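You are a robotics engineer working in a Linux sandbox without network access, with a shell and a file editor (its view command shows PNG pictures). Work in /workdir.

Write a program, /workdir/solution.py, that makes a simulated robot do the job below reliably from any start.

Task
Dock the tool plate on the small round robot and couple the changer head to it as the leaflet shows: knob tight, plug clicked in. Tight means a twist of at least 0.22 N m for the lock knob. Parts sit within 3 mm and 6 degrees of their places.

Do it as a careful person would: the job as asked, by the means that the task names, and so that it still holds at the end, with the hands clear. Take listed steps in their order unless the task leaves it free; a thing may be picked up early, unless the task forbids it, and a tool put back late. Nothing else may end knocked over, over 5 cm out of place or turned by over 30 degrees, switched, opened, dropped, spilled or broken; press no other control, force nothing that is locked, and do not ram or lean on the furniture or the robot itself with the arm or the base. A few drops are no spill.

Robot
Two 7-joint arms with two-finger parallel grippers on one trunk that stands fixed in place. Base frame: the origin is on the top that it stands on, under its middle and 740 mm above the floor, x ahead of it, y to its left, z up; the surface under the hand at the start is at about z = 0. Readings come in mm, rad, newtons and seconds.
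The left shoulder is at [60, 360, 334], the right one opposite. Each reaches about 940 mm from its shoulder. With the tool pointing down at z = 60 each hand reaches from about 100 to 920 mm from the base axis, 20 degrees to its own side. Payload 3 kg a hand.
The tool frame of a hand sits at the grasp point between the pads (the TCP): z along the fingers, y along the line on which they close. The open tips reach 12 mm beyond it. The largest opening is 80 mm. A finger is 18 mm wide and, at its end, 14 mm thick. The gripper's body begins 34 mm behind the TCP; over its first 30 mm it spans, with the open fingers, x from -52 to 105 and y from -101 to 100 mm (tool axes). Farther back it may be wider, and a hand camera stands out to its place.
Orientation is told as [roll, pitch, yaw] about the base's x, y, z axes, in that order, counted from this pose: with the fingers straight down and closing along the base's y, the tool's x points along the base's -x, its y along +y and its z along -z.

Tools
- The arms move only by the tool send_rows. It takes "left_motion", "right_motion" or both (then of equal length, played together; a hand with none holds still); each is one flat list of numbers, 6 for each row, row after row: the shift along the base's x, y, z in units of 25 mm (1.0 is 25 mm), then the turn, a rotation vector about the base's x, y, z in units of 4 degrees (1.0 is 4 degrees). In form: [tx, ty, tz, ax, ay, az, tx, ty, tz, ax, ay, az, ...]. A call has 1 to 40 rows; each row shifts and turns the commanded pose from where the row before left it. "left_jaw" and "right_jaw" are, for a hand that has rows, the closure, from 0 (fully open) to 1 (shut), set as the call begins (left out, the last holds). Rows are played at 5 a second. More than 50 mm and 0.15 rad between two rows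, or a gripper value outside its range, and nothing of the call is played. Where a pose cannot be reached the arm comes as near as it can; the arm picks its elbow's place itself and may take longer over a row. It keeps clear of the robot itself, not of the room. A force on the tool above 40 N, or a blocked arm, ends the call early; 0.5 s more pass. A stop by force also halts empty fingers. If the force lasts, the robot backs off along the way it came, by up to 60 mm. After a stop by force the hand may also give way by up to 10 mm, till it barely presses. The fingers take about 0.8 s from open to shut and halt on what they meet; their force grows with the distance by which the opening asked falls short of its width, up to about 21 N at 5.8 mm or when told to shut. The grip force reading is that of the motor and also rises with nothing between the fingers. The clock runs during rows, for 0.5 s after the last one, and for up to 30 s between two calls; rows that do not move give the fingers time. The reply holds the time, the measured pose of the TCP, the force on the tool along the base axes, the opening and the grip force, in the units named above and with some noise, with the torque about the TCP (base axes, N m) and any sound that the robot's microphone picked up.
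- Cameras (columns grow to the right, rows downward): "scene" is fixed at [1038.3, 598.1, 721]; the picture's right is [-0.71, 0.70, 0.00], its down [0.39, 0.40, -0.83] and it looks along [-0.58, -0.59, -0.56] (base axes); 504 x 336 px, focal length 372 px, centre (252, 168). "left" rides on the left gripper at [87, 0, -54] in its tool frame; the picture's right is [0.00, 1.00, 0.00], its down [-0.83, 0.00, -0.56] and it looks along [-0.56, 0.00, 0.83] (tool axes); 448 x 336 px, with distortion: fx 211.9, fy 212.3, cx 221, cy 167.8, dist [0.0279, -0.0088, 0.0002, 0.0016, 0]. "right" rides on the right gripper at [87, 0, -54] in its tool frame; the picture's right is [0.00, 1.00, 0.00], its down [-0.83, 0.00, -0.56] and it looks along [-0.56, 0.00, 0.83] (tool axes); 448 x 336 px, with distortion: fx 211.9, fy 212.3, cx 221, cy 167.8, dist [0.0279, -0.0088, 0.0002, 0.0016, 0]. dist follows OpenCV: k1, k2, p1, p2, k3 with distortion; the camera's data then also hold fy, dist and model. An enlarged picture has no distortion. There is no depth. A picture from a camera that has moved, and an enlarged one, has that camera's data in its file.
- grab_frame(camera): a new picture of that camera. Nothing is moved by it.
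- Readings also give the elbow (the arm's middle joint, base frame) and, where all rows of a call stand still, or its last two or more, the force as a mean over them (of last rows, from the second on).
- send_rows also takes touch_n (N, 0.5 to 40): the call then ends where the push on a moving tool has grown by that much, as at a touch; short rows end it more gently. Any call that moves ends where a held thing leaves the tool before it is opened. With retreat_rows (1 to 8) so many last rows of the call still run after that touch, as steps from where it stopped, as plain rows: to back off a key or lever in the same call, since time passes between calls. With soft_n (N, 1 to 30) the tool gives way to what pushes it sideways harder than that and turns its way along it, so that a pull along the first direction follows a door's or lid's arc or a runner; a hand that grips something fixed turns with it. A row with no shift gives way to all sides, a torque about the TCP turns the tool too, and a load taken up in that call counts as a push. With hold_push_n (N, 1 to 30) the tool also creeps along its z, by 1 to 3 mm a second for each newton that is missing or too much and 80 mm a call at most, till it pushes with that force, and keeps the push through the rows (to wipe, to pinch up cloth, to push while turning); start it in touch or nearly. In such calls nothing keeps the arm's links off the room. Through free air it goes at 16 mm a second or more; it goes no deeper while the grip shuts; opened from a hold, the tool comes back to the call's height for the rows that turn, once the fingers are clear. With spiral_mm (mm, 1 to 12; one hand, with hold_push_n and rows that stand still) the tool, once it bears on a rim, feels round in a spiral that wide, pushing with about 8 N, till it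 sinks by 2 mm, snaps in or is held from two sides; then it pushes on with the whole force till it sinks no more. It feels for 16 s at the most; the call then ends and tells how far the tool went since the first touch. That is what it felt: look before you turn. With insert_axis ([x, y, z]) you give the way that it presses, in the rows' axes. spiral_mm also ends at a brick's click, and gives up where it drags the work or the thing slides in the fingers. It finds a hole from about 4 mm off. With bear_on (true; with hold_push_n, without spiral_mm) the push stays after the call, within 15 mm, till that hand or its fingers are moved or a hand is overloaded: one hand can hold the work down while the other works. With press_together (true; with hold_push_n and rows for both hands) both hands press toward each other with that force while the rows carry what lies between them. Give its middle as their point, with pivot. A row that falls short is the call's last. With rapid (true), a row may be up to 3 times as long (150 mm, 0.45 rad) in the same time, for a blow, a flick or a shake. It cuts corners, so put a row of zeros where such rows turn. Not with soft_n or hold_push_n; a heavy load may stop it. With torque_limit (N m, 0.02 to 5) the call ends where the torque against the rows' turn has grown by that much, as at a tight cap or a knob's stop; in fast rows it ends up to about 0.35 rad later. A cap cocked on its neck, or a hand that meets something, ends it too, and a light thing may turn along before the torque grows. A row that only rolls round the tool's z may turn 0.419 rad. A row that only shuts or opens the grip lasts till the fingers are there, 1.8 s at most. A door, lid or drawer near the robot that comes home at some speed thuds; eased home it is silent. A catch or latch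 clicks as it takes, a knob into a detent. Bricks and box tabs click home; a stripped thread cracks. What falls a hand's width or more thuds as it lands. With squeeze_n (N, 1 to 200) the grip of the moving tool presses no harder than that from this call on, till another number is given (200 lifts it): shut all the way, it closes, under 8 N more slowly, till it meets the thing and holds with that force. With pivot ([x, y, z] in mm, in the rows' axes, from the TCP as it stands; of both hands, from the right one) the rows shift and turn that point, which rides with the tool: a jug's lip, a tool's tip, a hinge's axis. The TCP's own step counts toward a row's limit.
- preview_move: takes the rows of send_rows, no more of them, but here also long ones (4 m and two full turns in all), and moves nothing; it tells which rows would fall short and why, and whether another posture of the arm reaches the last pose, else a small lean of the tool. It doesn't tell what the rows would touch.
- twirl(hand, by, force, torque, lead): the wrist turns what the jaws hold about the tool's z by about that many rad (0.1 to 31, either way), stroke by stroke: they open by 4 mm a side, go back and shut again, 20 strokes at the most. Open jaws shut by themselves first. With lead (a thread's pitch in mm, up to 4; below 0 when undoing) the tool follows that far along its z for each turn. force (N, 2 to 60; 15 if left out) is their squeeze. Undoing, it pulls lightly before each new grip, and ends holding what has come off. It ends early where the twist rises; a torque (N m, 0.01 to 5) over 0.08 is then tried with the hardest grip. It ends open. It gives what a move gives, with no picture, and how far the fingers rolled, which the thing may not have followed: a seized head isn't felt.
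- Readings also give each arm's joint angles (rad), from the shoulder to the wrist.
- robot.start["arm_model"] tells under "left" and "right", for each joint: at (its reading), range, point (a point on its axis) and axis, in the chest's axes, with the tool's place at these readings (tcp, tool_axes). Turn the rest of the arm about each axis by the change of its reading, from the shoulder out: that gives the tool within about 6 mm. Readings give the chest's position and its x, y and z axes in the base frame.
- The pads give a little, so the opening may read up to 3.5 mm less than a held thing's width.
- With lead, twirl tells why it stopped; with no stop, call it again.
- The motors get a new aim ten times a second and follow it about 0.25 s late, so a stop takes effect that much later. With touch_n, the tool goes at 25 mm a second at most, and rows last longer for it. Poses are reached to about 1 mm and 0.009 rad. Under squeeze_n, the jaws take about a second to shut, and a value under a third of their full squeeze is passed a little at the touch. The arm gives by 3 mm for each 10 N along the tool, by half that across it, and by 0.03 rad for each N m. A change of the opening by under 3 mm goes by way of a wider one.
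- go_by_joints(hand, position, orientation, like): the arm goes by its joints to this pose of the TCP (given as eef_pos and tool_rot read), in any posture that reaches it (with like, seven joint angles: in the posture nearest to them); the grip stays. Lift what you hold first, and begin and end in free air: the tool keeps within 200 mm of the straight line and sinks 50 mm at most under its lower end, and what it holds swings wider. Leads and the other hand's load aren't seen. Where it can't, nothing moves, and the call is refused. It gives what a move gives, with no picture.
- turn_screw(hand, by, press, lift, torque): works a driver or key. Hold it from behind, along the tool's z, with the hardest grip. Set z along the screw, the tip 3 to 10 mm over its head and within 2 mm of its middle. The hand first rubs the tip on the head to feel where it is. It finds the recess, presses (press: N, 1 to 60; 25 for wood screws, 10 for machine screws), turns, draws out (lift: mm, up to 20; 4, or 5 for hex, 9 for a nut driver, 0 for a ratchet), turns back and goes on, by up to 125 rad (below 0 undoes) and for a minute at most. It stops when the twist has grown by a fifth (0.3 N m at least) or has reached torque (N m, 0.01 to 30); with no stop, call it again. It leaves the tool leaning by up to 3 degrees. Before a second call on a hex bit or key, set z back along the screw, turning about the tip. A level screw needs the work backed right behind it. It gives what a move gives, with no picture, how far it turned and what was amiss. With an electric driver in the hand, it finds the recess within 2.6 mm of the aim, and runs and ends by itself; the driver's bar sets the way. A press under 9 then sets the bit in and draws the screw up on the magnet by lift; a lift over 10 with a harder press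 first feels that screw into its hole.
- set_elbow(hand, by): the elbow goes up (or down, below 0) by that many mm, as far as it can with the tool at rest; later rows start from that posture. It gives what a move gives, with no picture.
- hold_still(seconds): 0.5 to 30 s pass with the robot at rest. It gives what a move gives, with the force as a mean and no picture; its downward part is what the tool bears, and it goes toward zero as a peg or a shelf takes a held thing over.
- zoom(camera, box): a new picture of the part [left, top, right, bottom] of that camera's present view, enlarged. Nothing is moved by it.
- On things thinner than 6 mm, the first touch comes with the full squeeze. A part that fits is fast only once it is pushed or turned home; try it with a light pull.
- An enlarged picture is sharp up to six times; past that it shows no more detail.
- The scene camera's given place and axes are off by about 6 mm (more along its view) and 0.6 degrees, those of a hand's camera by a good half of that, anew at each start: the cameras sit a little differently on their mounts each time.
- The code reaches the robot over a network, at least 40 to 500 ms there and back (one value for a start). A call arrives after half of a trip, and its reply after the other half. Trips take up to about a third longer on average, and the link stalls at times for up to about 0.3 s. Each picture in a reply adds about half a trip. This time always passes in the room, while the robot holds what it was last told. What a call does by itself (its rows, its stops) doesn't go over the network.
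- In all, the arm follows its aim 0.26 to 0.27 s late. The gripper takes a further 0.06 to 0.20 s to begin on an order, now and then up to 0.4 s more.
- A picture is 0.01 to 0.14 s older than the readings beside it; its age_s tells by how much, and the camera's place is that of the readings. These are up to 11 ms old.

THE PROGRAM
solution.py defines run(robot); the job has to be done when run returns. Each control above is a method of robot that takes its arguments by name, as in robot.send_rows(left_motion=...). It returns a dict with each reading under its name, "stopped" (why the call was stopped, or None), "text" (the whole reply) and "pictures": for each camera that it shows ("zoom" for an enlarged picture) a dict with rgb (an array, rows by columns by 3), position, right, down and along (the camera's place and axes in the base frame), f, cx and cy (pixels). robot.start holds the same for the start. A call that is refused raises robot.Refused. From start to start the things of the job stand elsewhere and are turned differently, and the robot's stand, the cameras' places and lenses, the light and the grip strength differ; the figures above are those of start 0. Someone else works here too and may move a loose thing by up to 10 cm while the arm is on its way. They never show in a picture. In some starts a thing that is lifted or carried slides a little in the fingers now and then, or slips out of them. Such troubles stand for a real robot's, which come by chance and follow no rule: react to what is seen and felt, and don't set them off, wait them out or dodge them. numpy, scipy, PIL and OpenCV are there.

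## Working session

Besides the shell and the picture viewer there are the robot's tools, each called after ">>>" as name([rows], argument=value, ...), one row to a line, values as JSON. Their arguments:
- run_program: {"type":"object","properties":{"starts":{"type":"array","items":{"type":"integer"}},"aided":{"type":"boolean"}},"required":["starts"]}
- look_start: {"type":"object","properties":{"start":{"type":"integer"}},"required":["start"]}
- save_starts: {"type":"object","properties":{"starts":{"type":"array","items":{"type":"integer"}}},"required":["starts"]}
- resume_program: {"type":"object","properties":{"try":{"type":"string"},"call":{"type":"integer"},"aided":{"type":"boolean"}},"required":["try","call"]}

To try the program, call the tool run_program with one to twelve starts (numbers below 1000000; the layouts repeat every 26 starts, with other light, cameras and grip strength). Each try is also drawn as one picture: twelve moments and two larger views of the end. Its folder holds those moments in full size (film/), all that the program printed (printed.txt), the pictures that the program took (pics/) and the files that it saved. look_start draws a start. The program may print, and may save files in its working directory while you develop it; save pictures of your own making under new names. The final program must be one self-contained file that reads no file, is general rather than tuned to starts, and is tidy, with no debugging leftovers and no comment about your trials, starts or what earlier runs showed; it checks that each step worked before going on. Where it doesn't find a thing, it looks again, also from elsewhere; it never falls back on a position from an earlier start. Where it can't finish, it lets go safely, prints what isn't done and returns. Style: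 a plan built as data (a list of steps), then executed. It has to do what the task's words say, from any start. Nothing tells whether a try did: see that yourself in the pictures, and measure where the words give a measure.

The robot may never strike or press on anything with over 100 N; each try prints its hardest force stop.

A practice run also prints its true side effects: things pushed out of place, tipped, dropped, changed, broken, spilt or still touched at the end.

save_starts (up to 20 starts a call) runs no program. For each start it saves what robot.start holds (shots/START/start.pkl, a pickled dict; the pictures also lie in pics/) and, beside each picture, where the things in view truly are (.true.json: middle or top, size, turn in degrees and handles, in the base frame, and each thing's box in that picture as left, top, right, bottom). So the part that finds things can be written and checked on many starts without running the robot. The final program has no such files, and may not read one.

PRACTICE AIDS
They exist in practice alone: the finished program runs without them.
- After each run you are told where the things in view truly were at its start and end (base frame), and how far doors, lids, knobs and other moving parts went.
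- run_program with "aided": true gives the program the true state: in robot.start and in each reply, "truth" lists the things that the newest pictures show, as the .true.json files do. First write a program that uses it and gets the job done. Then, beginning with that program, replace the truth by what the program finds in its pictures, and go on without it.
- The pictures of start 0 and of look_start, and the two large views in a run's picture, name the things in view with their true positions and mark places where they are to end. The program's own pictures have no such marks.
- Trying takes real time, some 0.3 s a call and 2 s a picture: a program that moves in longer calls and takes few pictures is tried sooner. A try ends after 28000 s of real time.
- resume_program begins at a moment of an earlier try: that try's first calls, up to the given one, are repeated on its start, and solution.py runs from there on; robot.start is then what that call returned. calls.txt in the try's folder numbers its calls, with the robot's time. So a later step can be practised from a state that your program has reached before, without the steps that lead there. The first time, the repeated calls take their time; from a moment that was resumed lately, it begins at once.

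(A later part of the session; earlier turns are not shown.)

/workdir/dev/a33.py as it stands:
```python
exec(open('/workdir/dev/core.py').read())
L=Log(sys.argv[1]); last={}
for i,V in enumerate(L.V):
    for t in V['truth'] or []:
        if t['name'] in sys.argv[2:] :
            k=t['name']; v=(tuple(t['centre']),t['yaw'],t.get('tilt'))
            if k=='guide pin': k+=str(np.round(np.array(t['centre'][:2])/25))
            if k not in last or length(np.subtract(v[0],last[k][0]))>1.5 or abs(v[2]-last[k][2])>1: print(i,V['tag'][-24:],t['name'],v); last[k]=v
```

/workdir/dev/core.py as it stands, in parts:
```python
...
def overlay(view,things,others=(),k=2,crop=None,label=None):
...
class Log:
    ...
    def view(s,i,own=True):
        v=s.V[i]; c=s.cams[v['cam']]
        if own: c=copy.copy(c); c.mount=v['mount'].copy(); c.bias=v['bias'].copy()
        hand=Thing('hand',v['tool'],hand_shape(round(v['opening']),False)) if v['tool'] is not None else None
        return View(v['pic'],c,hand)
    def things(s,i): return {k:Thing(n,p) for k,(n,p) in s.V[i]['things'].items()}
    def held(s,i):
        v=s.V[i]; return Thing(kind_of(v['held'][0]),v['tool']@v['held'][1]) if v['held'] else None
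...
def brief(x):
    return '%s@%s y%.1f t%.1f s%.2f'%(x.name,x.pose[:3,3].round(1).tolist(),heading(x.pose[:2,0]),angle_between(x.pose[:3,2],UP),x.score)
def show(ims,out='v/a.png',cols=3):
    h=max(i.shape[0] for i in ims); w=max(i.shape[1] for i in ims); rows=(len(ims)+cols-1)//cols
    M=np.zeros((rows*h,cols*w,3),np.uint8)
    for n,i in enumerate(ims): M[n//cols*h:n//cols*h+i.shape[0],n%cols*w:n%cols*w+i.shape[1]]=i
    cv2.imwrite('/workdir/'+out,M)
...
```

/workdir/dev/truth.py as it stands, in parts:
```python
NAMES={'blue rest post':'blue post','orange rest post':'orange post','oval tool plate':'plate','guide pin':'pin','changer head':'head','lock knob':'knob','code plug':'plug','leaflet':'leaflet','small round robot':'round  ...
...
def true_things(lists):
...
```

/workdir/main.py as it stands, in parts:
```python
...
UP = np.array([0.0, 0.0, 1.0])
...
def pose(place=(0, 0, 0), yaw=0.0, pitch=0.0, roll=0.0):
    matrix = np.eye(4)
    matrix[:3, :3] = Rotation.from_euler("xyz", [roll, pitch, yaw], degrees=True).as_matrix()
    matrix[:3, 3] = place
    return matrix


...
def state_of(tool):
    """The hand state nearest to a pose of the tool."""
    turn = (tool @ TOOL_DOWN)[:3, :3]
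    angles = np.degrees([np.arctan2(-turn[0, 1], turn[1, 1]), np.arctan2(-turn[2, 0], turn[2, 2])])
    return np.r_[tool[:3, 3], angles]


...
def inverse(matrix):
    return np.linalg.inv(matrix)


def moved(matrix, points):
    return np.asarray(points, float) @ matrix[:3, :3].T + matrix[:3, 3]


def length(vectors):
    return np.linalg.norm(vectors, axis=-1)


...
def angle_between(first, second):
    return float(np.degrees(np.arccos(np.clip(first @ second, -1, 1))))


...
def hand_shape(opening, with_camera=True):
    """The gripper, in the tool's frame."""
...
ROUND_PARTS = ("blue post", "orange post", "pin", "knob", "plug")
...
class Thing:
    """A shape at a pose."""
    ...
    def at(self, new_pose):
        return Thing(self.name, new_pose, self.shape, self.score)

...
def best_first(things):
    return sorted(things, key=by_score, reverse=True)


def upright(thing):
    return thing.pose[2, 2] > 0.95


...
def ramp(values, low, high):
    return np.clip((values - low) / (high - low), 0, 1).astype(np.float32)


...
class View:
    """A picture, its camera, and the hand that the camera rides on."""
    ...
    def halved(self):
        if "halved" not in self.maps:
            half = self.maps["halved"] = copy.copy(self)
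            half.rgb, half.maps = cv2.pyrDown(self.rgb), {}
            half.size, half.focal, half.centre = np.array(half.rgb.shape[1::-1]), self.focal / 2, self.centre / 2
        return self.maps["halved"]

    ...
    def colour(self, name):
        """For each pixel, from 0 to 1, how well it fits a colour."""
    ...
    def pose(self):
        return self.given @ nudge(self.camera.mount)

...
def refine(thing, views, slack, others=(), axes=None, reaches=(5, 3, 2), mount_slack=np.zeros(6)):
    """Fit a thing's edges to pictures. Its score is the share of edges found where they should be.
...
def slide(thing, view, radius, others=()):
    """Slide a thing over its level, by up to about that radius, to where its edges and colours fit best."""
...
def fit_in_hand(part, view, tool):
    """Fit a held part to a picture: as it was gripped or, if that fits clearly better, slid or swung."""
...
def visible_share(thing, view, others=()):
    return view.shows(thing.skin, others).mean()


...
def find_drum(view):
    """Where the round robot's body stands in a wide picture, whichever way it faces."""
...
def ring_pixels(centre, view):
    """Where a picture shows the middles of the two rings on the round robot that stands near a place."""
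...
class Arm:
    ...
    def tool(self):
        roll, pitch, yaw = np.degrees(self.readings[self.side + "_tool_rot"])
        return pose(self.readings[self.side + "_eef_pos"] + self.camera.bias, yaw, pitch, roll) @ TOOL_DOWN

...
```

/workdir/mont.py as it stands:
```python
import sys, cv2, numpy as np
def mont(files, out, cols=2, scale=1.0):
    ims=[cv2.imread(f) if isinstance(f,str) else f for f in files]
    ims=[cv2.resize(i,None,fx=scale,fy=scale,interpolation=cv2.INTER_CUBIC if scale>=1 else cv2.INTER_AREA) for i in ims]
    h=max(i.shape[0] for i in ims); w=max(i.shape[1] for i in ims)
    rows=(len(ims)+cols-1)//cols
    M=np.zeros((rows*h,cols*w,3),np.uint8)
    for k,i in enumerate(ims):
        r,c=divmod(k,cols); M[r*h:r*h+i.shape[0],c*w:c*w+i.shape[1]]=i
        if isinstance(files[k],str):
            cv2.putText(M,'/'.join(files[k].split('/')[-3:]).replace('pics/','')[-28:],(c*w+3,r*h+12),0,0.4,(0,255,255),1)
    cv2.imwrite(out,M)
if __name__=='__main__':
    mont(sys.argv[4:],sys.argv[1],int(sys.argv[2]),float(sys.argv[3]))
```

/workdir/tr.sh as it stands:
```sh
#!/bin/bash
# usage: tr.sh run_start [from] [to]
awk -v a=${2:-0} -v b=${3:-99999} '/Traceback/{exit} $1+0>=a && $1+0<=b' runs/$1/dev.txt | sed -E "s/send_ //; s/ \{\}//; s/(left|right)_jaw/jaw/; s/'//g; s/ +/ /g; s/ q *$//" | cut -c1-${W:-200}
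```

```bash
cd /workdir && cat > dev/a35.py <<'EOF'
exec(open('/workdir/dev/core.py').read())
L=Log(sys.argv[1]); ims=[]
for i in map(int,sys.argv[2:]):
    v=L.view(i); h=L.held(i); V=L.V[i]
    ims.append(overlay(v,[h] if h else [],k=1,label='%d %s'%(i,V['tag'][-26:])))
    print(i,[(t['name'][:12],t['centre'],t.get('tilt')) for t in V['truth'] if 'pin' in t['name']], V['tool'][:3,3].round(1))
show(ims,cols=3)
EOF
python3 dev/a35.py 015_start57 34 35 36 37 38 40; grep -h "heard: pop" runs/01[345]_*/dev.txt -l; grep -h "heard: pop" runs/01[345]_*/dev.txt | cut -c1-250
```

```text
34 [('guide pin', [572.0, -221.0, 18.0], 0), ('guide pin', [527.0, 216.0, 18.0], 0)] [528.7 216.1  25.7]
35 [('guide pin', [572.0, -221.0, 18.0], 0), ('guide pin', [419.0, -94.0, 164.0], 0)] [419.9 -94.2 179.7]
36 [('guide pin', [572.0, -221.0, 18.0], 0), ('guide pin', [419.0, -95.0, 162.0], 0)] [419.4 -94.5 178.1]
37 [('guide pin', [572.0, -221.0, 18.0], 0), ('guide pin', [419.0, -94.0, 163.0], 2)] [419.4 -93.9 178.2]
38 [('guide pin', [572.0, -221.0, 18.0], 0), ('guide pin', [419.0, -93.0, 163.0], 1)] [419.9 -93.1 178.6]
40 [('guide pin', [572.0, -221.0, 18.0], 0), ('guide pin', [419.0, -92.0, 164.0], 6)] [419.5 -92.9 178.9]
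runs/015_start33/dev.txt
 696.5       send_ l 6 {'touch_n': 15} [383.7, -133.2, 257.0] [-0.3, 23.0, -90.7] F [0.4, -0.3, -0.6] w 17.2 q   ['heard: pop']
```

View /workdir/v/a.png

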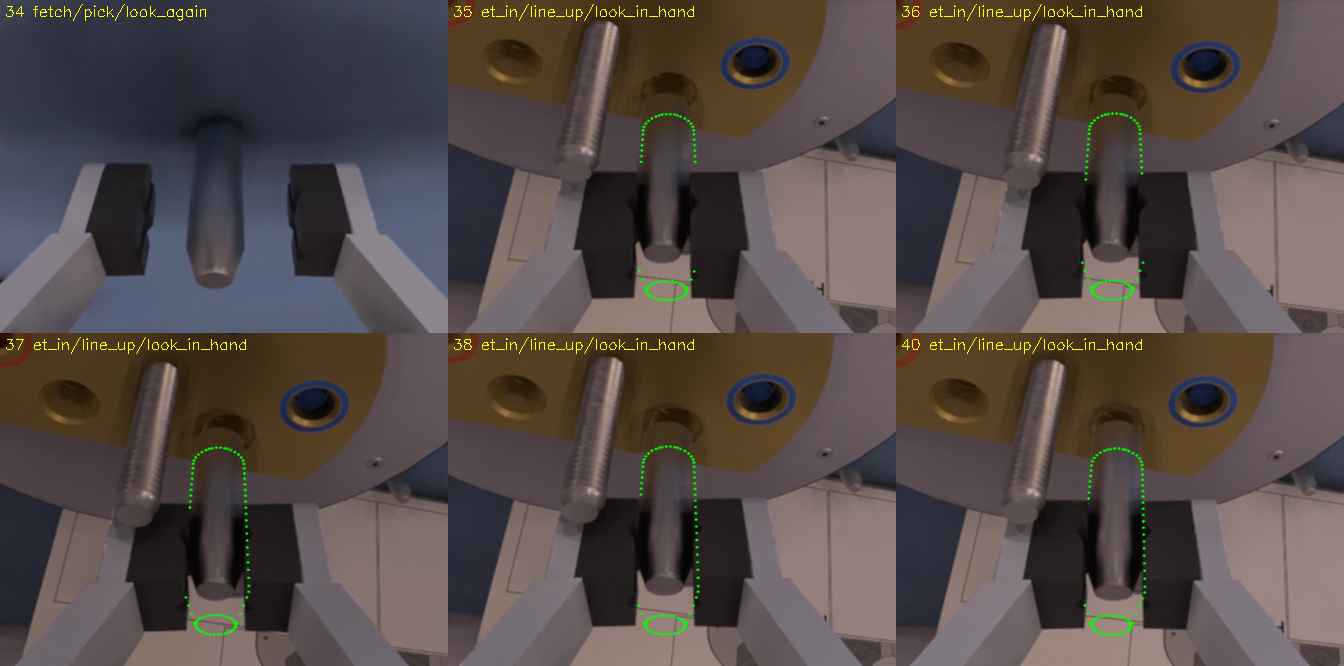

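```bash
cd /workdir && t=$(grep -m1 "set_in pin 1" runs/015_start58/dev.txt | awk '{print $1}'); W=170 ./tr.sh 015_start58 $(python3 -c "print($t+12)") $(python3 -c "print($t+135)") | grep -E "=>|TROUBLE|pic|touch_n: 8|spiral|jaw" | grep -v "=> \(fetch\|set_in\|line_up\)" | head -60; python3 dev/a33.py 015_start58 "guide pin"
```

```text
 295.7 => approach left c16 [437.0, 181.0, 27.0, -180.0, 0.0] w12 dTrue cpu 0.5
 295.7 pick pin 1 left c16 [437.0, 181.0, 27.0, -180.0, 0.0] w12 dTrue
 295.7 pic 41 left
 295.7 => look_again pin@[437.4, 180.9, -0.0] y0.0 t0.0 s0.71 cpu 0.2
 300.1 pic 42 left
 300.1 => look_again pin@[437.0, 181.1, -0.0] y0.0 t0.0 s0.77 cpu 0.1
 302.7 l 3 {jaw: 1.0} [436.7, 181.2, 26.5] [0.1, -0.4, -179.9] F [-0.2, -0.2, 0.6] w 11.0
 319.5 => approach left c16 [419.0, -95.0, 154.0, -75.0, -0.0] wNone dTrue cpu 1.4
 320.7 pic 43 left
 320.7 => look_in_hand pin@[-22.6, -0.3, 29.8] y180.0 t154.7 s0.53 lean 25.3 cpu 0.8
 320.7 => adjust plate@[399.1, -79.7, 124.0] y-179.9 t0.0 s0.76 cpu 0.1
 326.3 l 10 {touch_n: 8} [417.2, -87.1, 168.7] [0.2, 25.2, -74.9] F [0.5, -0.8, 1.2] w 11.0 q TOUCH 
 329.0 l 3 {hold_push_n: 12, spiral_mm: 3, insert_axis: [0, 0, -1]} [416.5, -88.1, 168.0] [0.2, 25.0, -71.7] F [4.5, -1.6, 8.6] w 11.0 q [the left tool went since the fir
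 346.6 TROUBLE lower the pin 1 stops 3 mm short
 346.6 TROUBLE set_in the pin 1 stops 3 mm short
 354.6 => approach left c10 [426.0, -97.0, 165.0, -195.0, 25.0] wNone dTrue cpu 0.3
 355.9 pic 44 left
 355.9 => look_in_hand pin@[-23.2, -0.4, 29.7] y180.0 t154.4 s0.47 lean 25.6 cpu 0.5
 355.9 => adjust plate@[400.0, -79.6, 124.0] y-179.8 t0.0 s0.83 cpu 0.1
 363.2 l 10 {touch_n: 8} [427.1, -97.3, 167.3] [0.4, 25.9, 165.1] F [-0.4, -1.1, 2.8] w 11.0 q TOUCH 
 366.2 l 3 {hold_push_n: 12, spiral_mm: 3, insert_axis: [0, 0, -1]} [421.9, -103.2, 160.5] [-0.2, 27.2, 164.0] F [-0.8, -0.2, 2.3] w 11.0 q row 3 (left hand): it sank and
 380.6 => lower foot 123.5 seat 128.0 cpu 0.0
 385.8 l 3 {jaw: 0.7} [428.1, -93.3, 155.5] [-0.3, 25.2, 165.1] F [0.0, -0.3, -1.0] w 24.0
 389.9 pic 45 left
 389.9 => confirm pin@[420.4, -96.7, 128.0] y-179.8 t0.0 s0.48 seat [420. -94.5 128. ] cpu 0.2
 402.2 r 25 {jaw: 0.6} [502.5, -250.9, 83.9] [-0.1, 0.1, 105.1] F [-1.4, 0.4, 0.6] w 31.8 q [0.4, 0.2, -0.1, 2.5, 0.1, 0.4, -1.6] 
 408.4 => approach right c38 [504.0, -251.0, 28.0, 105.0, 0.0] w12 dTrue cpu 1.2
 408.4 pick pin 2 right c38 [504.0, -251.0, 28.0, 105.0, 0.0] w12 dTrue
 408.4 pic 46 right
 408.4 => look_again pin@[503.8, -251.5, 0.0] y0.0 t0.0 s0.77 cpu 0.1
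 412.8 pic 47 right
 412.8 => look_again pin@[503.9, -251.7, 0.0] y0.0 t0.0 s0.75 cpu 0.1
 415.3 r 3 {jaw: 1.0} [503.8, -251.3, 27.9] [0.0, 0.1, 105.1] F [-0.8, -0.2, -0.4] w 11.2
0 prepare guide pin ((436.0, 181.0, 18.0), 73.0, 0)
0 prepare guide pin ((504.0, -251.0, 18.0), -110.0, 0)
43 _in/line_up/look_in_hand guide pin ((419.0, -95.0, 167.0), -178.0, 0)
44 _in/line_up/look_in_hand guide pin ((429.0, -96.0, 177.0), 64.0, 27)
45 set_in/confirm guide pin ((428.0, -99.0, 146.0), 74.0, 90)
48 _in/line_up/look_in_hand guide pin ((380.0, -95.0, 167.0), -169.0, 0)
49 set_in/confirm guide pin ((381.0, -94.0, 146.0), -170.0, 0)
53 _in/line_up/look_in_hand guide pin ((430.0, -99.0, 146.0), 75.0, 90)
54 _in/line_up/look_in_hand guide pin ((430.0, -101.0, 146.0), 77.0, 90)
54 _in/line_up/look_in_hand guide pin ((379.0, -95.0, 146.0), -168.0, 0)
56 _in/line_up/look_in_hand guide pin ((429.0, -103.0, 146.0), 76.0, 90)
57 _in/line_up/look_in_hand guide pin ((432.0, -102.0, 146.0), 75.0, 90)
57 _in/line_up/look_in_hand guide pin ((381.0, -94.0, 146.0), -168.0, 0)
59 _in/line_up/look_in_hand guide pin ((434.0, -102.0, 146.0), 76.0, 90)
62 _in/line_up/look_in_hand guide pin ((436.0, -103.0, 146.0), 73.0, 90)
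62 _in/line_up/look_in_hand guide pin ((381.0, -96.0, 146.0), -168.0, 1)
64 stand_back/look_in_hand guide pin ((380.0, -94.0, 146.0), -165.0, 0)
```

```bash
cd /workdir && python3 dev/a35.py 015_start58 42 43 44 45 48 49 >/dev/null
```

```text
(no output)
```

View /workdir/v/a.png

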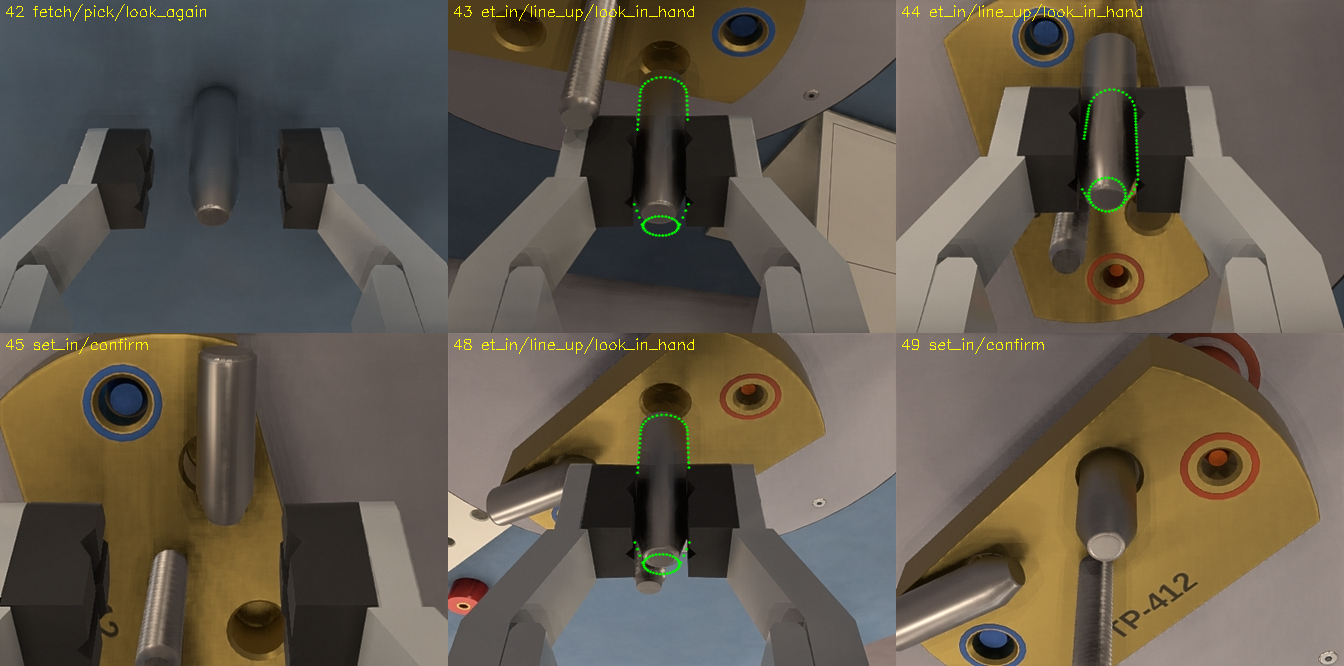

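```bash
cd /workdir && cat > dev/a36.py <<'EOF'
exec(open('/workdir/dev/core.py').read())
import os
D=[]
for run in sorted(os.listdir('runs')):
  if run[:3] in sys.argv[1:]:
    L=Log(run); prev=None
    for i,V in enumerate(L.V):
        if not V['tag'].endswith('look_in_hand'): 
            prev=None; continue
        h=L.held(i); c=[t for t in V['truth'] if NAMES.get(t['name'])==h.name]
        if not c: continue
        t=min(c,key=lambda t:length(np.array(t['centre'])-h.middle)); tool=V['tool'].copy(); tool[:3,3]-=V['bias']
        mid=h.middle-V['bias']
        if h.name=='head': mid=moved(h.pose,(-2,0,13))-V['bias']
        d=(np.array(t['centre'])-mid)@tool[:3,:3]; tilt=angle_between(h.pose[:3,2],UP)
        first=prev is None; prev=1
        D.append((run,i,h.name,d,t['tilt'],tilt,first))
        if first and (length(d)>2.2 or abs(t['tilt']-tilt)>2.5): print(run[1:3],run[9:],i,h.name,'d(tool)',d.round(1),'world dz %.1f'%(t['centre'][2]-mid[2]),'tilt true',t['tilt'],'believed %.0f'%tilt,'pitch %.0f'%state_of(tool)[4],'w',V['opening'])
print(len([d for d in D if d[-1]]))
EOF
python3 dev/a36.py 011 012 013 014 015
```

```text
11 2 35 pin d(tool) [-2.3  0.7  1. ] world dz -0.4 tilt true 0 believed 0 pitch -15 w 11.2
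12 4 40 pin d(tool) [-2.5 -0.  -0.5] world dz 0.5 tilt true 0 believed 0 pitch -0 w 11.3
13 14 45 pin d(tool) [-2.9  0.4  1.4] world dz -0.1 tilt true 0 believed 0 pitch -25 w 10.8
13 16 53 knob d(tool) [-0.8 -0.3  4.6] world dz -4.6 tilt true 0 believed 0 pitch -0 w 34.3
14 33 42 pin d(tool) [-4.5 -0.3  0.8] world dz 0.4 tilt true 0 believed 0 pitch -15 w 11.1
14 44 52 knob d(tool) [0.1 0.2 9.1] world dz -9.1 tilt true 1 believed 0 pitch -0 w 34.9
15 33 35 pin d(tool) [-2.1  0.5  0.8] world dz -0.2 tilt true 0 believed 0 pitch -15 w 11.2
15 43 35 pin d(tool) [ 0.7 -0.1  9.9] world dz -9.9 tilt true 0 believed 0 pitch 0 w 10.5
15 57 35 pin d(tool) [ 0.6 -0.   5.7] world dz -5.7 tilt true 0 believed 0 pitch -0 w 10.2
15 58 32 orange post d(tool) [-4.4  0.5  4.8] world dz -6.5 tilt true 81 believed 90 pitch 43 w 18.1
15 58 43 pin d(tool) [-0.5 -0.1  2.3] world dz -2.3 tilt true 0 believed 0 pitch -1 w 11.0
364
```

```bash
cd /workdir && cat > dev/mkhand.py <<'EOF'
exec(open('/workdir/dev/core.py').read())
import os
D=[]
for run in sorted(os.listdir('runs')):
  if run[:3] in sys.argv[1:]:
    L=Log(run); prev=None
    for i,V in enumerate(L.V):
        if not V['tag'].endswith('look_in_hand'): prev=None; continue
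        h=L.held(i); c=[t for t in V['truth'] if NAMES.get(t['name'])==h.name]
        if not c: continue
        t=min(c,key=lambda t:length(np.array(t['centre'])-h.middle)); first=prev is None; prev=1
        D.append(dict(run=run,i=i,name=h.name,pose=h.pose,truth=t,first=first,V={k:V[k] for k in('pic','tool','opening','mount','bias','cam')},tint=L.cams[V['cam']].tint))
pickle.dump(D,open('dev/hand.pkl','wb')); print(len(D))
EOF
python3 dev/mkhand.py 011 012 013 014 015; cat > dev/handlib.py <<'EOF'
exec(open('/workdir/dev/core.py').read())
HD=pickle.load(open('/workdir/dev/hand.pkl','rb'))
class C: pass
def hview(d,opening=None):
    c=C(); V=d['V']; c.mount=V['mount']; c.bias=V['bias']; c.tint=d['tint']
    return View(V['pic'],c,Thing('hand',V['tool'],hand_shape(round(opening or V['opening']),False)))
def case(run,i): return [d for d in HD if d['run']==run and d['i']==i][0]
def true_mid(d): return np.array(d['truth']['centre'],float)+d['V']['bias']
def mid(t): return moved(t.pose,(-2,0,13)) if t.name=='head' else t.middle
EOF
cat > dev/a37.py <<'EOF'
exec(open('/workdir/dev/handlib.py').read())
ims=[]
for run,i in (('015_start57',35),('015_start58',43),('014_start33',42),('015_start43',35),('013_start14',45),('012_start4',40)):
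    d=case(run,i); v=hview(d,13); p=Thing(d['name'],d['pose']); tool=d['V']['tool']
    tr=p.at(pose(true_mid(d)-mid(p))@p.pose)
    r=refine(tr,[v],[1,.5,1,.4,.5,0],axes=tool,reaches=(4,2)); f=fit_in_hand(p,hview(d),tool)
    print(run,'true-refined %.2f'%r.score,(mid(r)-true_mid(d)).round(1),'fit %.2f'%f.score,(mid(f)-true_mid(d)).round(1),round(angle_between(f.pose[:3,2],UP)))
    ims.append(overlay(v,[r],k=1))
show(ims)
EOF
python3 dev/a37.py
```

```text
403
015_start57 true-refined 0.46 [-0.4  0.1 -0.2] fit 0.25 [-0.5 -0.1  5.8] 1
015_start58 true-refined 0.75 [-0.4  0.5 -0.1] fit 0.53 [  3.6 -14.   -2.6] 26
014_start33 true-refined 0.83 [-0.2  0.6 -0.2] fit 0.74 [ 4.6  3.3 -2.8] 8
015_start43 true-refined 0.81 [-0.1  0.4  0.5] fit 0.83 [-0.6  2.5 -0.7] 1
013_start14 true-refined 0.71 [-0.5 -0.3  0.1] fit 0.77 [-1.   0.7  0.5] 0
012_start4 true-refined 0.88 [ 0.2  0.9 -0.5] fit 0.93 [ 0.2  1.2 -0.4] 0
```

View /workdir/v/a.png

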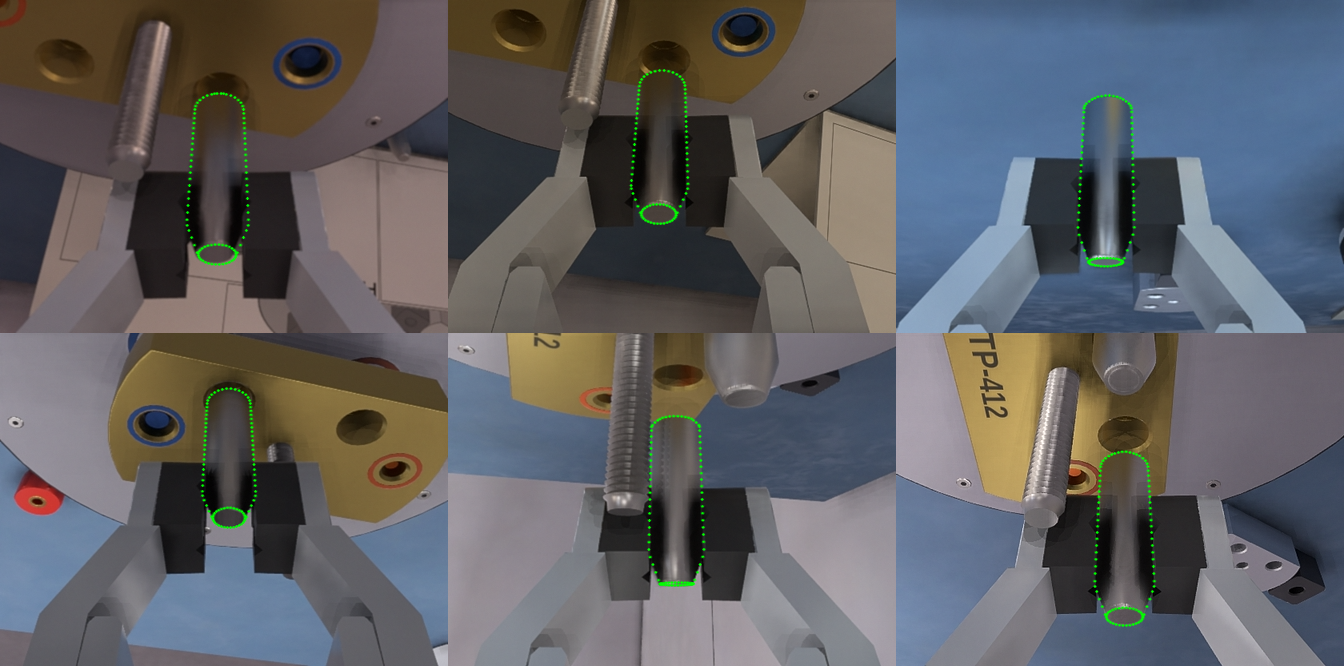

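```bash
cd /workdir && cat > dev/a38.py <<'EOF'
exec(open('/workdir/dev/handlib.py').read())
from collections import defaultdict
old=fit_in_hand
def new(part, view, tool):
    spin, coarse, fits = 0 if part.name in ROUND_PARTS else 1.5, view.halved(), []
    for swing in (0, -8, 8, -16, 16, -25, 25):
        swung = tool @ pose(pitch=swing) @ inverse(tool) @ part.pose
        guesses = best_first(slide(part.at(pose(-sunk * UP) @ swung), coarse, 4) for sunk in range(0, 17, 4 if swing else 2))
        for guess in guesses[:1] if swing else [part, *guesses[:4]]:
            fit = refine(guess, [view], [1.5, 0.5, 0.4 if guess is part else 1.5, 0.4, 4 if swing else 1, spin], axes=tool, reaches=(6, 4, 2))
            drift = moved(fit.pose @ inverse(part.pose), tool[:3, 3]) - tool[:3, 3]
            doubt = 0.06 * ramp(abs(drift[2]), 0.5, 2) + 0.012 * length(drift[:2]) + 0.02 * abs(drift @ tool[:3, 1])
            doubt += 0.008 * angle_between(fit.pose[:3, 2], part.pose[:3, 2]) + 0.05 * max(drift[2] - 1, 0)
            fits.append((fit.score - doubt, fit))
    return max(fits, key=lambda pair: pair[0])[1]
rng=np.random.default_rng(1); R=defaultdict(list); half=int(sys.argv[1])
for n,d in enumerate(HD):
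    if n%2!=half or not d['first'] or d['truth']['tilt']>1 or (d['name']!='pin' and n%6>1): continue
    p=Thing(d['name'],d['pose']); tool=d['V']['tool']
    if not upright(p): continue
    for kind in ('asis','slid','swung'):
        q=p
        if kind!='asis' and abs(true_mid(d)-mid(p))[2]>2: continue
        if kind=='slid': q=p.at(pose(rng.uniform(2,12)*UP)@p.pose)
        if kind=='swung':
            if n%4>1: continue
            q=p.at(tool@pose(pitch=rng.choice([-1,1])*rng.uniform(6,20))@inverse(tool)@p.pose)
        for nm,f,op in (('old',old,None),('new',new,max(d['V']['opening'],13) if d['name']=='pin' else None)):
            t0=time.time(); r=f(q,hview(d,op),tool); foot=r.pose[:3,3]-(true_mid(d)-(mid(r)-r.pose[:3,3])[2]*UP if d['name']!='head' else true_mid(d)-(mid(r)-r.pose[:3,3]))
            R[(d['name'] if d['name'] in('pin','knob','plug') else 'post' if 'post' in d['name'] else 'flat',kind,nm)].append((length(foot[:2]),abs(foot[2]),r.score,time.time()-t0))
pickle.dump(dict(R),open('/tmp/R%d.pkl'%half,'wb'))
EOF
cat > dev/a39.py <<'EOF'
import pickle,numpy as np
A,B=[pickle.load(open('/tmp/R%d.pkl'%i,'rb')) for i in (0,1)]
for k in sorted({k[:2] for k in list(A)+list(B)}):
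    s=''
    for nm in ('old','new'):
        v=np.array(A.get(k+(nm,),[])+B.get(k+(nm,),[]))
        if len(v): s+=' | %s n%d xy50 %.1f xy>2.5: %d  z>1.6: %d min s%.2f %.1fs'%(nm,len(v),np.median(v[:,0]),(v[:,0]>2.5).sum(),(v[:,1]>1.6).sum(),v[:,2].min(),v[:,3].mean())
    print('%-5s %-5s'%k,s)
EOF
export OMP_NUM_THREADS=1; time (python3 dev/a38.py 0 &  python3 dev/a38.py 1; wait); python3 dev/a39.py
```

```text
flat  asis   | old n26 xy50 0.7 xy>2.5: 0  z>1.6: 0 min s0.77 1.0s | new n26 xy50 0.7 xy>2.5: 0  z>1.6: 0 min s0.78 1.8s
flat  slid   | old n26 xy50 0.8 xy>2.5: 2  z>1.6: 3 min s0.39 0.9s | new n26 xy50 0.7 xy>2.5: 1  z>1.6: 0 min s0.44 1.8s
flat  swung  | old n19 xy50 0.9 xy>2.5: 1  z>1.6: 2 min s0.27 0.9s | new n19 xy50 1.0 xy>2.5: 2  z>1.6: 2 min s0.36 1.8s
knob  asis   | old n15 xy50 0.8 xy>2.5: 0  z>1.6: 0 min s0.69 0.8s | new n15 xy50 0.8 xy>2.5: 0  z>1.6: 0 min s0.70 1.4s
knob  slid   | old n14 xy50 0.8 xy>2.5: 0  z>1.6: 0 min s0.70 0.7s | new n14 xy50 0.8 xy>2.5: 0  z>1.6: 0 min s0.70 1.4s
knob  swung  | old n7 xy50 0.8 xy>2.5: 0  z>1.6: 0 min s0.71 0.8s | new n7 xy50 0.7 xy>2.5: 2  z>1.6: 0 min s0.38 1.5s
pin   asis   | old n91 xy50 0.7 xy>2.5: 5  z>1.6: 6 min s0.25 0.7s | new n91 xy50 0.6 xy>2.5: 0  z>1.6: 1 min s0.66 1.4s
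pin   slid   | old n88 xy50 1.7 xy>2.5: 32  z>1.6: 70 min s0.15 0.7s | new n88 xy50 0.7 xy>2.5: 1  z>1.6: 5 min s0.43 1.3s
pin   swung  | old n31 xy50 3.5 xy>2.5: 17  z>1.6: 10 min s0.32 0.7s | new n31 xy50 1.1 xy>2.5: 7  z>1.6: 11 min s0.48 1.4s
plug  asis   | old n10 xy50 0.7 xy>2.5: 0  z>1.6: 0 min s0.77 0.8s | new n10 xy50 0.9 xy>2.5: 0  z>1.6: 0 min s0.79 1.5s
plug  slid   | old n10 xy50 0.9 xy>2.5: 2  z>1.6: 1 min s0.48 0.8s | new n10 xy50 0.9 xy>2.5: 0  z>1.6: 0 min s0.80 1.5s
plug  swung  | old n1 xy50 1.5 xy>2.5: 0  z>1.6: 1 min s0.76 0.7s | new n1 xy50 1.4 xy>2.5: 0  z>1.6: 0 min s0.84 1.3s
post  asis   | old n33 xy50 0.7 xy>2.5: 0  z>1.6: 0 min s0.76 0.8s | new n33 xy50 0.7 xy>2.5: 0  z>1.6: 0 min s0.76 1.5s
post  slid   | old n33 xy50 0.8 xy>2.5: 4  z>1.6: 5 min s0.38 0.8s | new n33 xy50 0.7 xy>2.5: 0  z>1.6: 0 min s0.76 1.5s
post  swung  | old n17 xy50 0.9 xy>2.5: 2  z>1.6: 3 min s0.52 0.8s | new n17 xy50 1.0 xy>2.5: 6  z>1.6: 0 min s0.45 1.5s
real	8m1.461s
user	15m32.980s
sys	0m0.991s
```

```bash
cd /workdir && W=150 ./tr.sh 015_start70 0 62 | grep -v " pic" | head -40; cat > dev/a40.py <<'EOF'
exec(open('/workdir/dev/core.py').read())
L=Log('015_start70'); ims=[]
idx=[i for i,V in enumerate(L.V) if 'calibrate' in V['tag']][:3]
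for i in [0]+idx:
    v=L.view(i); c=L.things(idx[0])['round robot']; ims.append(overlay(v,[c],k=1,label='%d %s'%(i,L.V[i]['cam'])))
    if i: print(i,brief(c),v.camera.tint,ring_pixels(c.pose[:3,3],v))
v=L.view(idx[0])
for n in ('blue ink','orange ink'): ims.append(cv2.cvtColor((v.colour(n)*255).astype(np.uint8),cv2.COLOR_GRAY2BGR))
show(ims)
EOF
python3 dev/a40.py
```

```text
 0.0 prepare
 0.0 survey 90.0
 0.0 l 10 {jaw: 0.0} [579.5, 249.1, 397.6] [-0.1, 0.2, 70.0] F [-0.3, -0.9, -0.3] w 80.1
 7.2 survey 0.0
 7.2 l 7 {jaw: 0.0} [729.0, -1.8, 370.8] [0.0, -12.1, 20.0] F [0.2, 0.1, -0.1] w 80.1
 11.8 survey -90.00000000000006
 11.8 l 15 {jaw: 0.0} [608.6, -58.4, 371.8] [0.2, -12.2, -90.0] F [0.2, 0.9, 0.0] w 80.1 q [0.2, 0.4, 0.5, 1.5, 0.0, 1.1, -0.9] 
 17.9 survey -180.0
 17.9 l 13 {jaw: 0.0} [416.2, 52.4, 395.2] [0.1, 0.2, 179.7] F [0.8, 0.5, -0.8] w 80.1 q [0.2, -0.3, 0.5, 2.2, 0.2, 1.2, -2.6] 
 22.9 note_leaflet 
 22.9 => note_leaflet leaflet@[621.3, -64.3, 0.0] y-90.6 t0.0 s0.32 cpu 12.5
 22.9 calibrate left
 22.9 l 5 {jaw: 0.0} [623.9, 52.8, 325.2] [0.0, -0.2, 179.9] F [-0.3, 0.1, -0.1] w 80.1
 38.8 l 4 {jaw: 0.0} [646.2, 28.7, 402.0] [-0.1, 0.0, 149.9] F [0.4, 0.6, 0.0] w 80.1
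 41.6 l 5 {jaw: 0.0} [607.6, 52.0, 280.7] [-0.1, -0.1, -179.7] F [-0.6, 0.6, 0.2] w 80.1
 44.8 TROUBLE calibrate the round robots rings are not to be seen
 44.8 TROUBLE prepare the round robots rings are not to be seen
 44.8 recover
 44.8 prepare
 44.8 survey -180.00000000000003
 44.8 l 5 {jaw: 0.0} [416.3, 45.2, 397.8] [0.0, 0.2, -179.8] F [0.1, -0.6, -0.1] w 80.1
 51.2 survey -90.00000000000003
 51.2 l 13 {jaw: 0.0} [609.2, -66.2, 370.8] [0.2, -12.0, -89.8] F [0.2, -0.5, -0.2] w 80.1 q [0.3, 0.4, 0.5, 1.5, -0.0, 1.1, -0.9] 
 56.2 survey 0.0
 56.2 l 15 {jaw: 0.0} [729.5, -7.7, 371.5] [0.0, -12.1, 20.1] F [0.2, 0.9, 0.7] w 80.1 q [0.5, 0.7, 0.0, 1.1, -0.2, 1.3, 0.9] 
 61.7 survey 89.99999999999997
 61.7 l 7 {jaw: 0.0} [582.9, 243.1, 395.5] [-0.1, 0.0, 70.1] F [0.8, 0.2, -0.3] w 80.1
11 drum@[607.8, 52.0, 0.0] y0.0 t0.0 s0.00 [-0.151021   0.1937027] None
12 drum@[607.8, 52.0, 0.0] y0.0 t0.0 s0.00 [-0.151021   0.1937027] None
13 drum@[607.8, 52.0, 0.0] y0.0 t0.0 s0.00 [-0.151021   0.1937027] None
```

View /workdir/v/a.png

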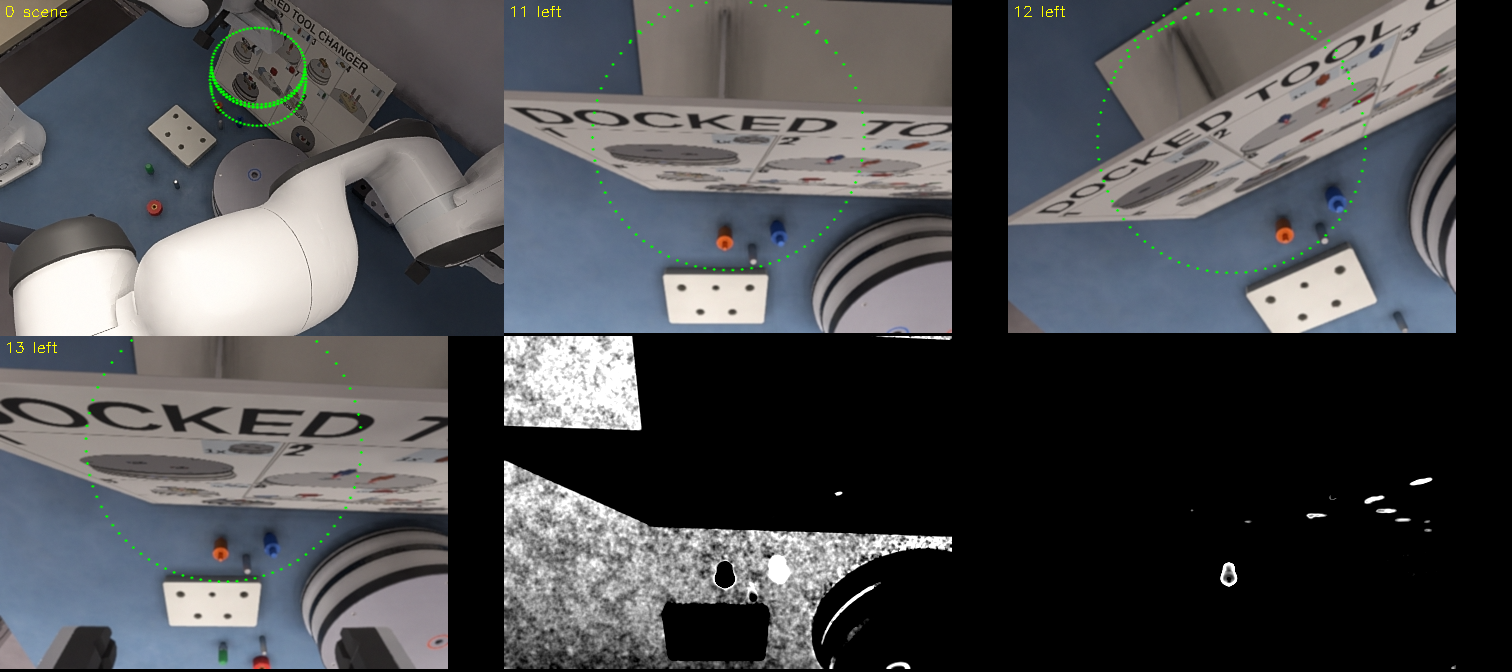

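```bash
cd /workdir && diff -rq src src_015; cat > dev/a41.py <<'EOF'
exec(open('/workdir/dev/core.py').read())
import os
runs=[r for r in sorted(os.listdir('runs')) if r[:3] in ('013','014','015')][int(sys.argv[1])::2]
for run in runs:
    L=Log(run); tr=true_things([V['truth'] for V in L.V[:14]][::-1]).get('round robot'); s=run[1:3]+'/'+run[9:]
    for i in range(3):
        v=L.view(i); t0=time.time(); t=Thing('drum',pose(tr.pose[:3,3])); sh=visible_share(t,v)
        try: d=find_drum(v); e=length(d.pose[:2,3]-tr.pose[:2,3]); s+=' | vis%.1f %s s%.2f'%(sh,'ok ' if e<30 else 'BAD',d.score)
        except ValueError: s+=' | vis%.1f --- -----'%sh
    print(s,flush=True)
EOF
export OMP_NUM_THREADS=1; time (python3 dev/a41.py 0 >/tmp/p0 &  python3 dev/a41.py 1 >/tmp/p1; wait); cat /tmp/p0 /tmp/p1
```

```text
13/1 | vis1.0 ok  s0.75 | vis0.1 BAD s0.13 | vis0.2 BAD s0.22
13/11 | vis1.0 ok  s0.72 | vis0.2 BAD s0.24 | vis0.6 ok  s0.70
13/14 | vis1.0 ok  s0.67 | vis0.0 BAD s0.22 | vis0.7 ok  s0.50
13/16 | vis1.0 ok  s0.71 | vis0.4 BAD s0.14 | vis0.0 BAD s0.16
13/4 | vis1.0 ok  s0.75 | vis0.4 BAD s0.33 | vis0.2 BAD s0.21
13/7 | vis1.0 ok  s0.60 | vis0.0 BAD s0.11 | vis0.5 BAD s0.25
14/26 | vis1.0 ok  s0.75 | vis0.2 BAD s0.31 | vis0.1 BAD s0.16
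14/30 | vis1.0 ok  s0.74 | vis0.4 BAD s0.37 | vis0.8 ok  s0.55
14/33 | vis1.0 ok  s0.58 | vis0.0 BAD s0.18 | vis0.3 BAD s0.19
14/36 | vis1.0 ok  s0.74 | vis0.7 ok  s0.40 | vis1.0 ok  s0.59
14/40 | vis1.0 BAD s0.74 | vis0.0 BAD s0.23 | vis0.1 BAD s0.20
14/44 | vis1.0 ok  s0.77 | vis0.0 BAD s0.10 | vis0.7 ok  s0.41
15/33 | vis1.0 ok  s0.58 | vis0.0 BAD s0.18 | vis0.3 BAD s0.18
15/40 | vis1.0 BAD s0.74 | vis0.0 BAD s0.24 | vis0.1 BAD s0.21
15/52 | vis1.0 ok  s0.75 | vis0.0 BAD s0.08 | vis0.4 BAD s0.23
15/55 | vis1.0 ok  s0.73 | vis0.2 BAD s0.15 | vis0.7 ok  s0.78
15/58 | vis1.0 ok  s0.84 | vis0.4 BAD s0.30 | vis0.1 BAD s0.15
15/64 | vis1.0 ok  s0.81 | vis0.0 BAD s0.13 | vis0.0 BAD s0.16
13/10 | vis1.0 ok  s0.77 | vis0.7 BAD s0.43 | vis1.0 ok  s0.66
13/13 | vis1.0 ok  s0.80 | vis0.0 BAD s0.29 | vis0.1 BAD s0.14
13/15 | vis1.0 ok  s0.80 | vis0.3 BAD s0.14 | vis0.1 BAD s0.14
13/2 | vis1.0 ok  s0.78 | vis0.0 BAD s0.24 | vis0.6 BAD s0.18
13/6 | vis1.0 ok  s0.82 | vis0.0 BAD s0.11 | vis0.3 BAD s0.19
13/9 | vis1.0 ok  s0.88 | vis0.2 BAD s0.25 | vis0.5 BAD s0.35
14/29 | vis1.0 ok  s0.80 | vis0.6 BAD s0.39 | vis0.9 ok  s0.93
14/31 | vis1.0 ok  s0.80 | vis0.0 BAD s0.16 | vis0.1 BAD s0.29
14/34 | vis1.0 BAD s0.40 | vis0.0 BAD s0.12 | vis0.7 ok  s0.93
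14/38 | vis1.0 ok  s0.84 | vis0.1 BAD s0.11 | vis0.6 ok  s0.33
14/43 | vis1.0 ok  s0.84 | vis0.2 BAD s0.13 | vis0.4 BAD s0.25
14/45 | vis1.0 ok  s0.82 | vis0.3 BAD s0.28 | vis0.7 ok  s0.49
15/36 | vis1.0 ok  s0.74 | vis0.7 ok  s0.38 | vis1.0 ok  s0.57
15/43 | vis1.0 ok  s0.84 | vis0.2 BAD s0.13 | vis0.4 BAD s0.24
15/54 | vis1.0 ok  s0.76 | vis0.2 BAD s0.25 | vis0.7 ok  s0.98
15/57 | vis1.0 ok  s0.84 | vis0.1 BAD s0.10 | vis0.4 BAD s0.19
15/60 | vis1.0 ok  s0.81 | vis0.0 BAD s0.14 | vis0.1 BAD s0.20
15/70 | vis1.0 BAD s0.25 | vis0.3 BAD s0.19 | vis0.4 BAD s0.25
real	1m55.056s
user	3m40.069s
sys	0m2.484s
```

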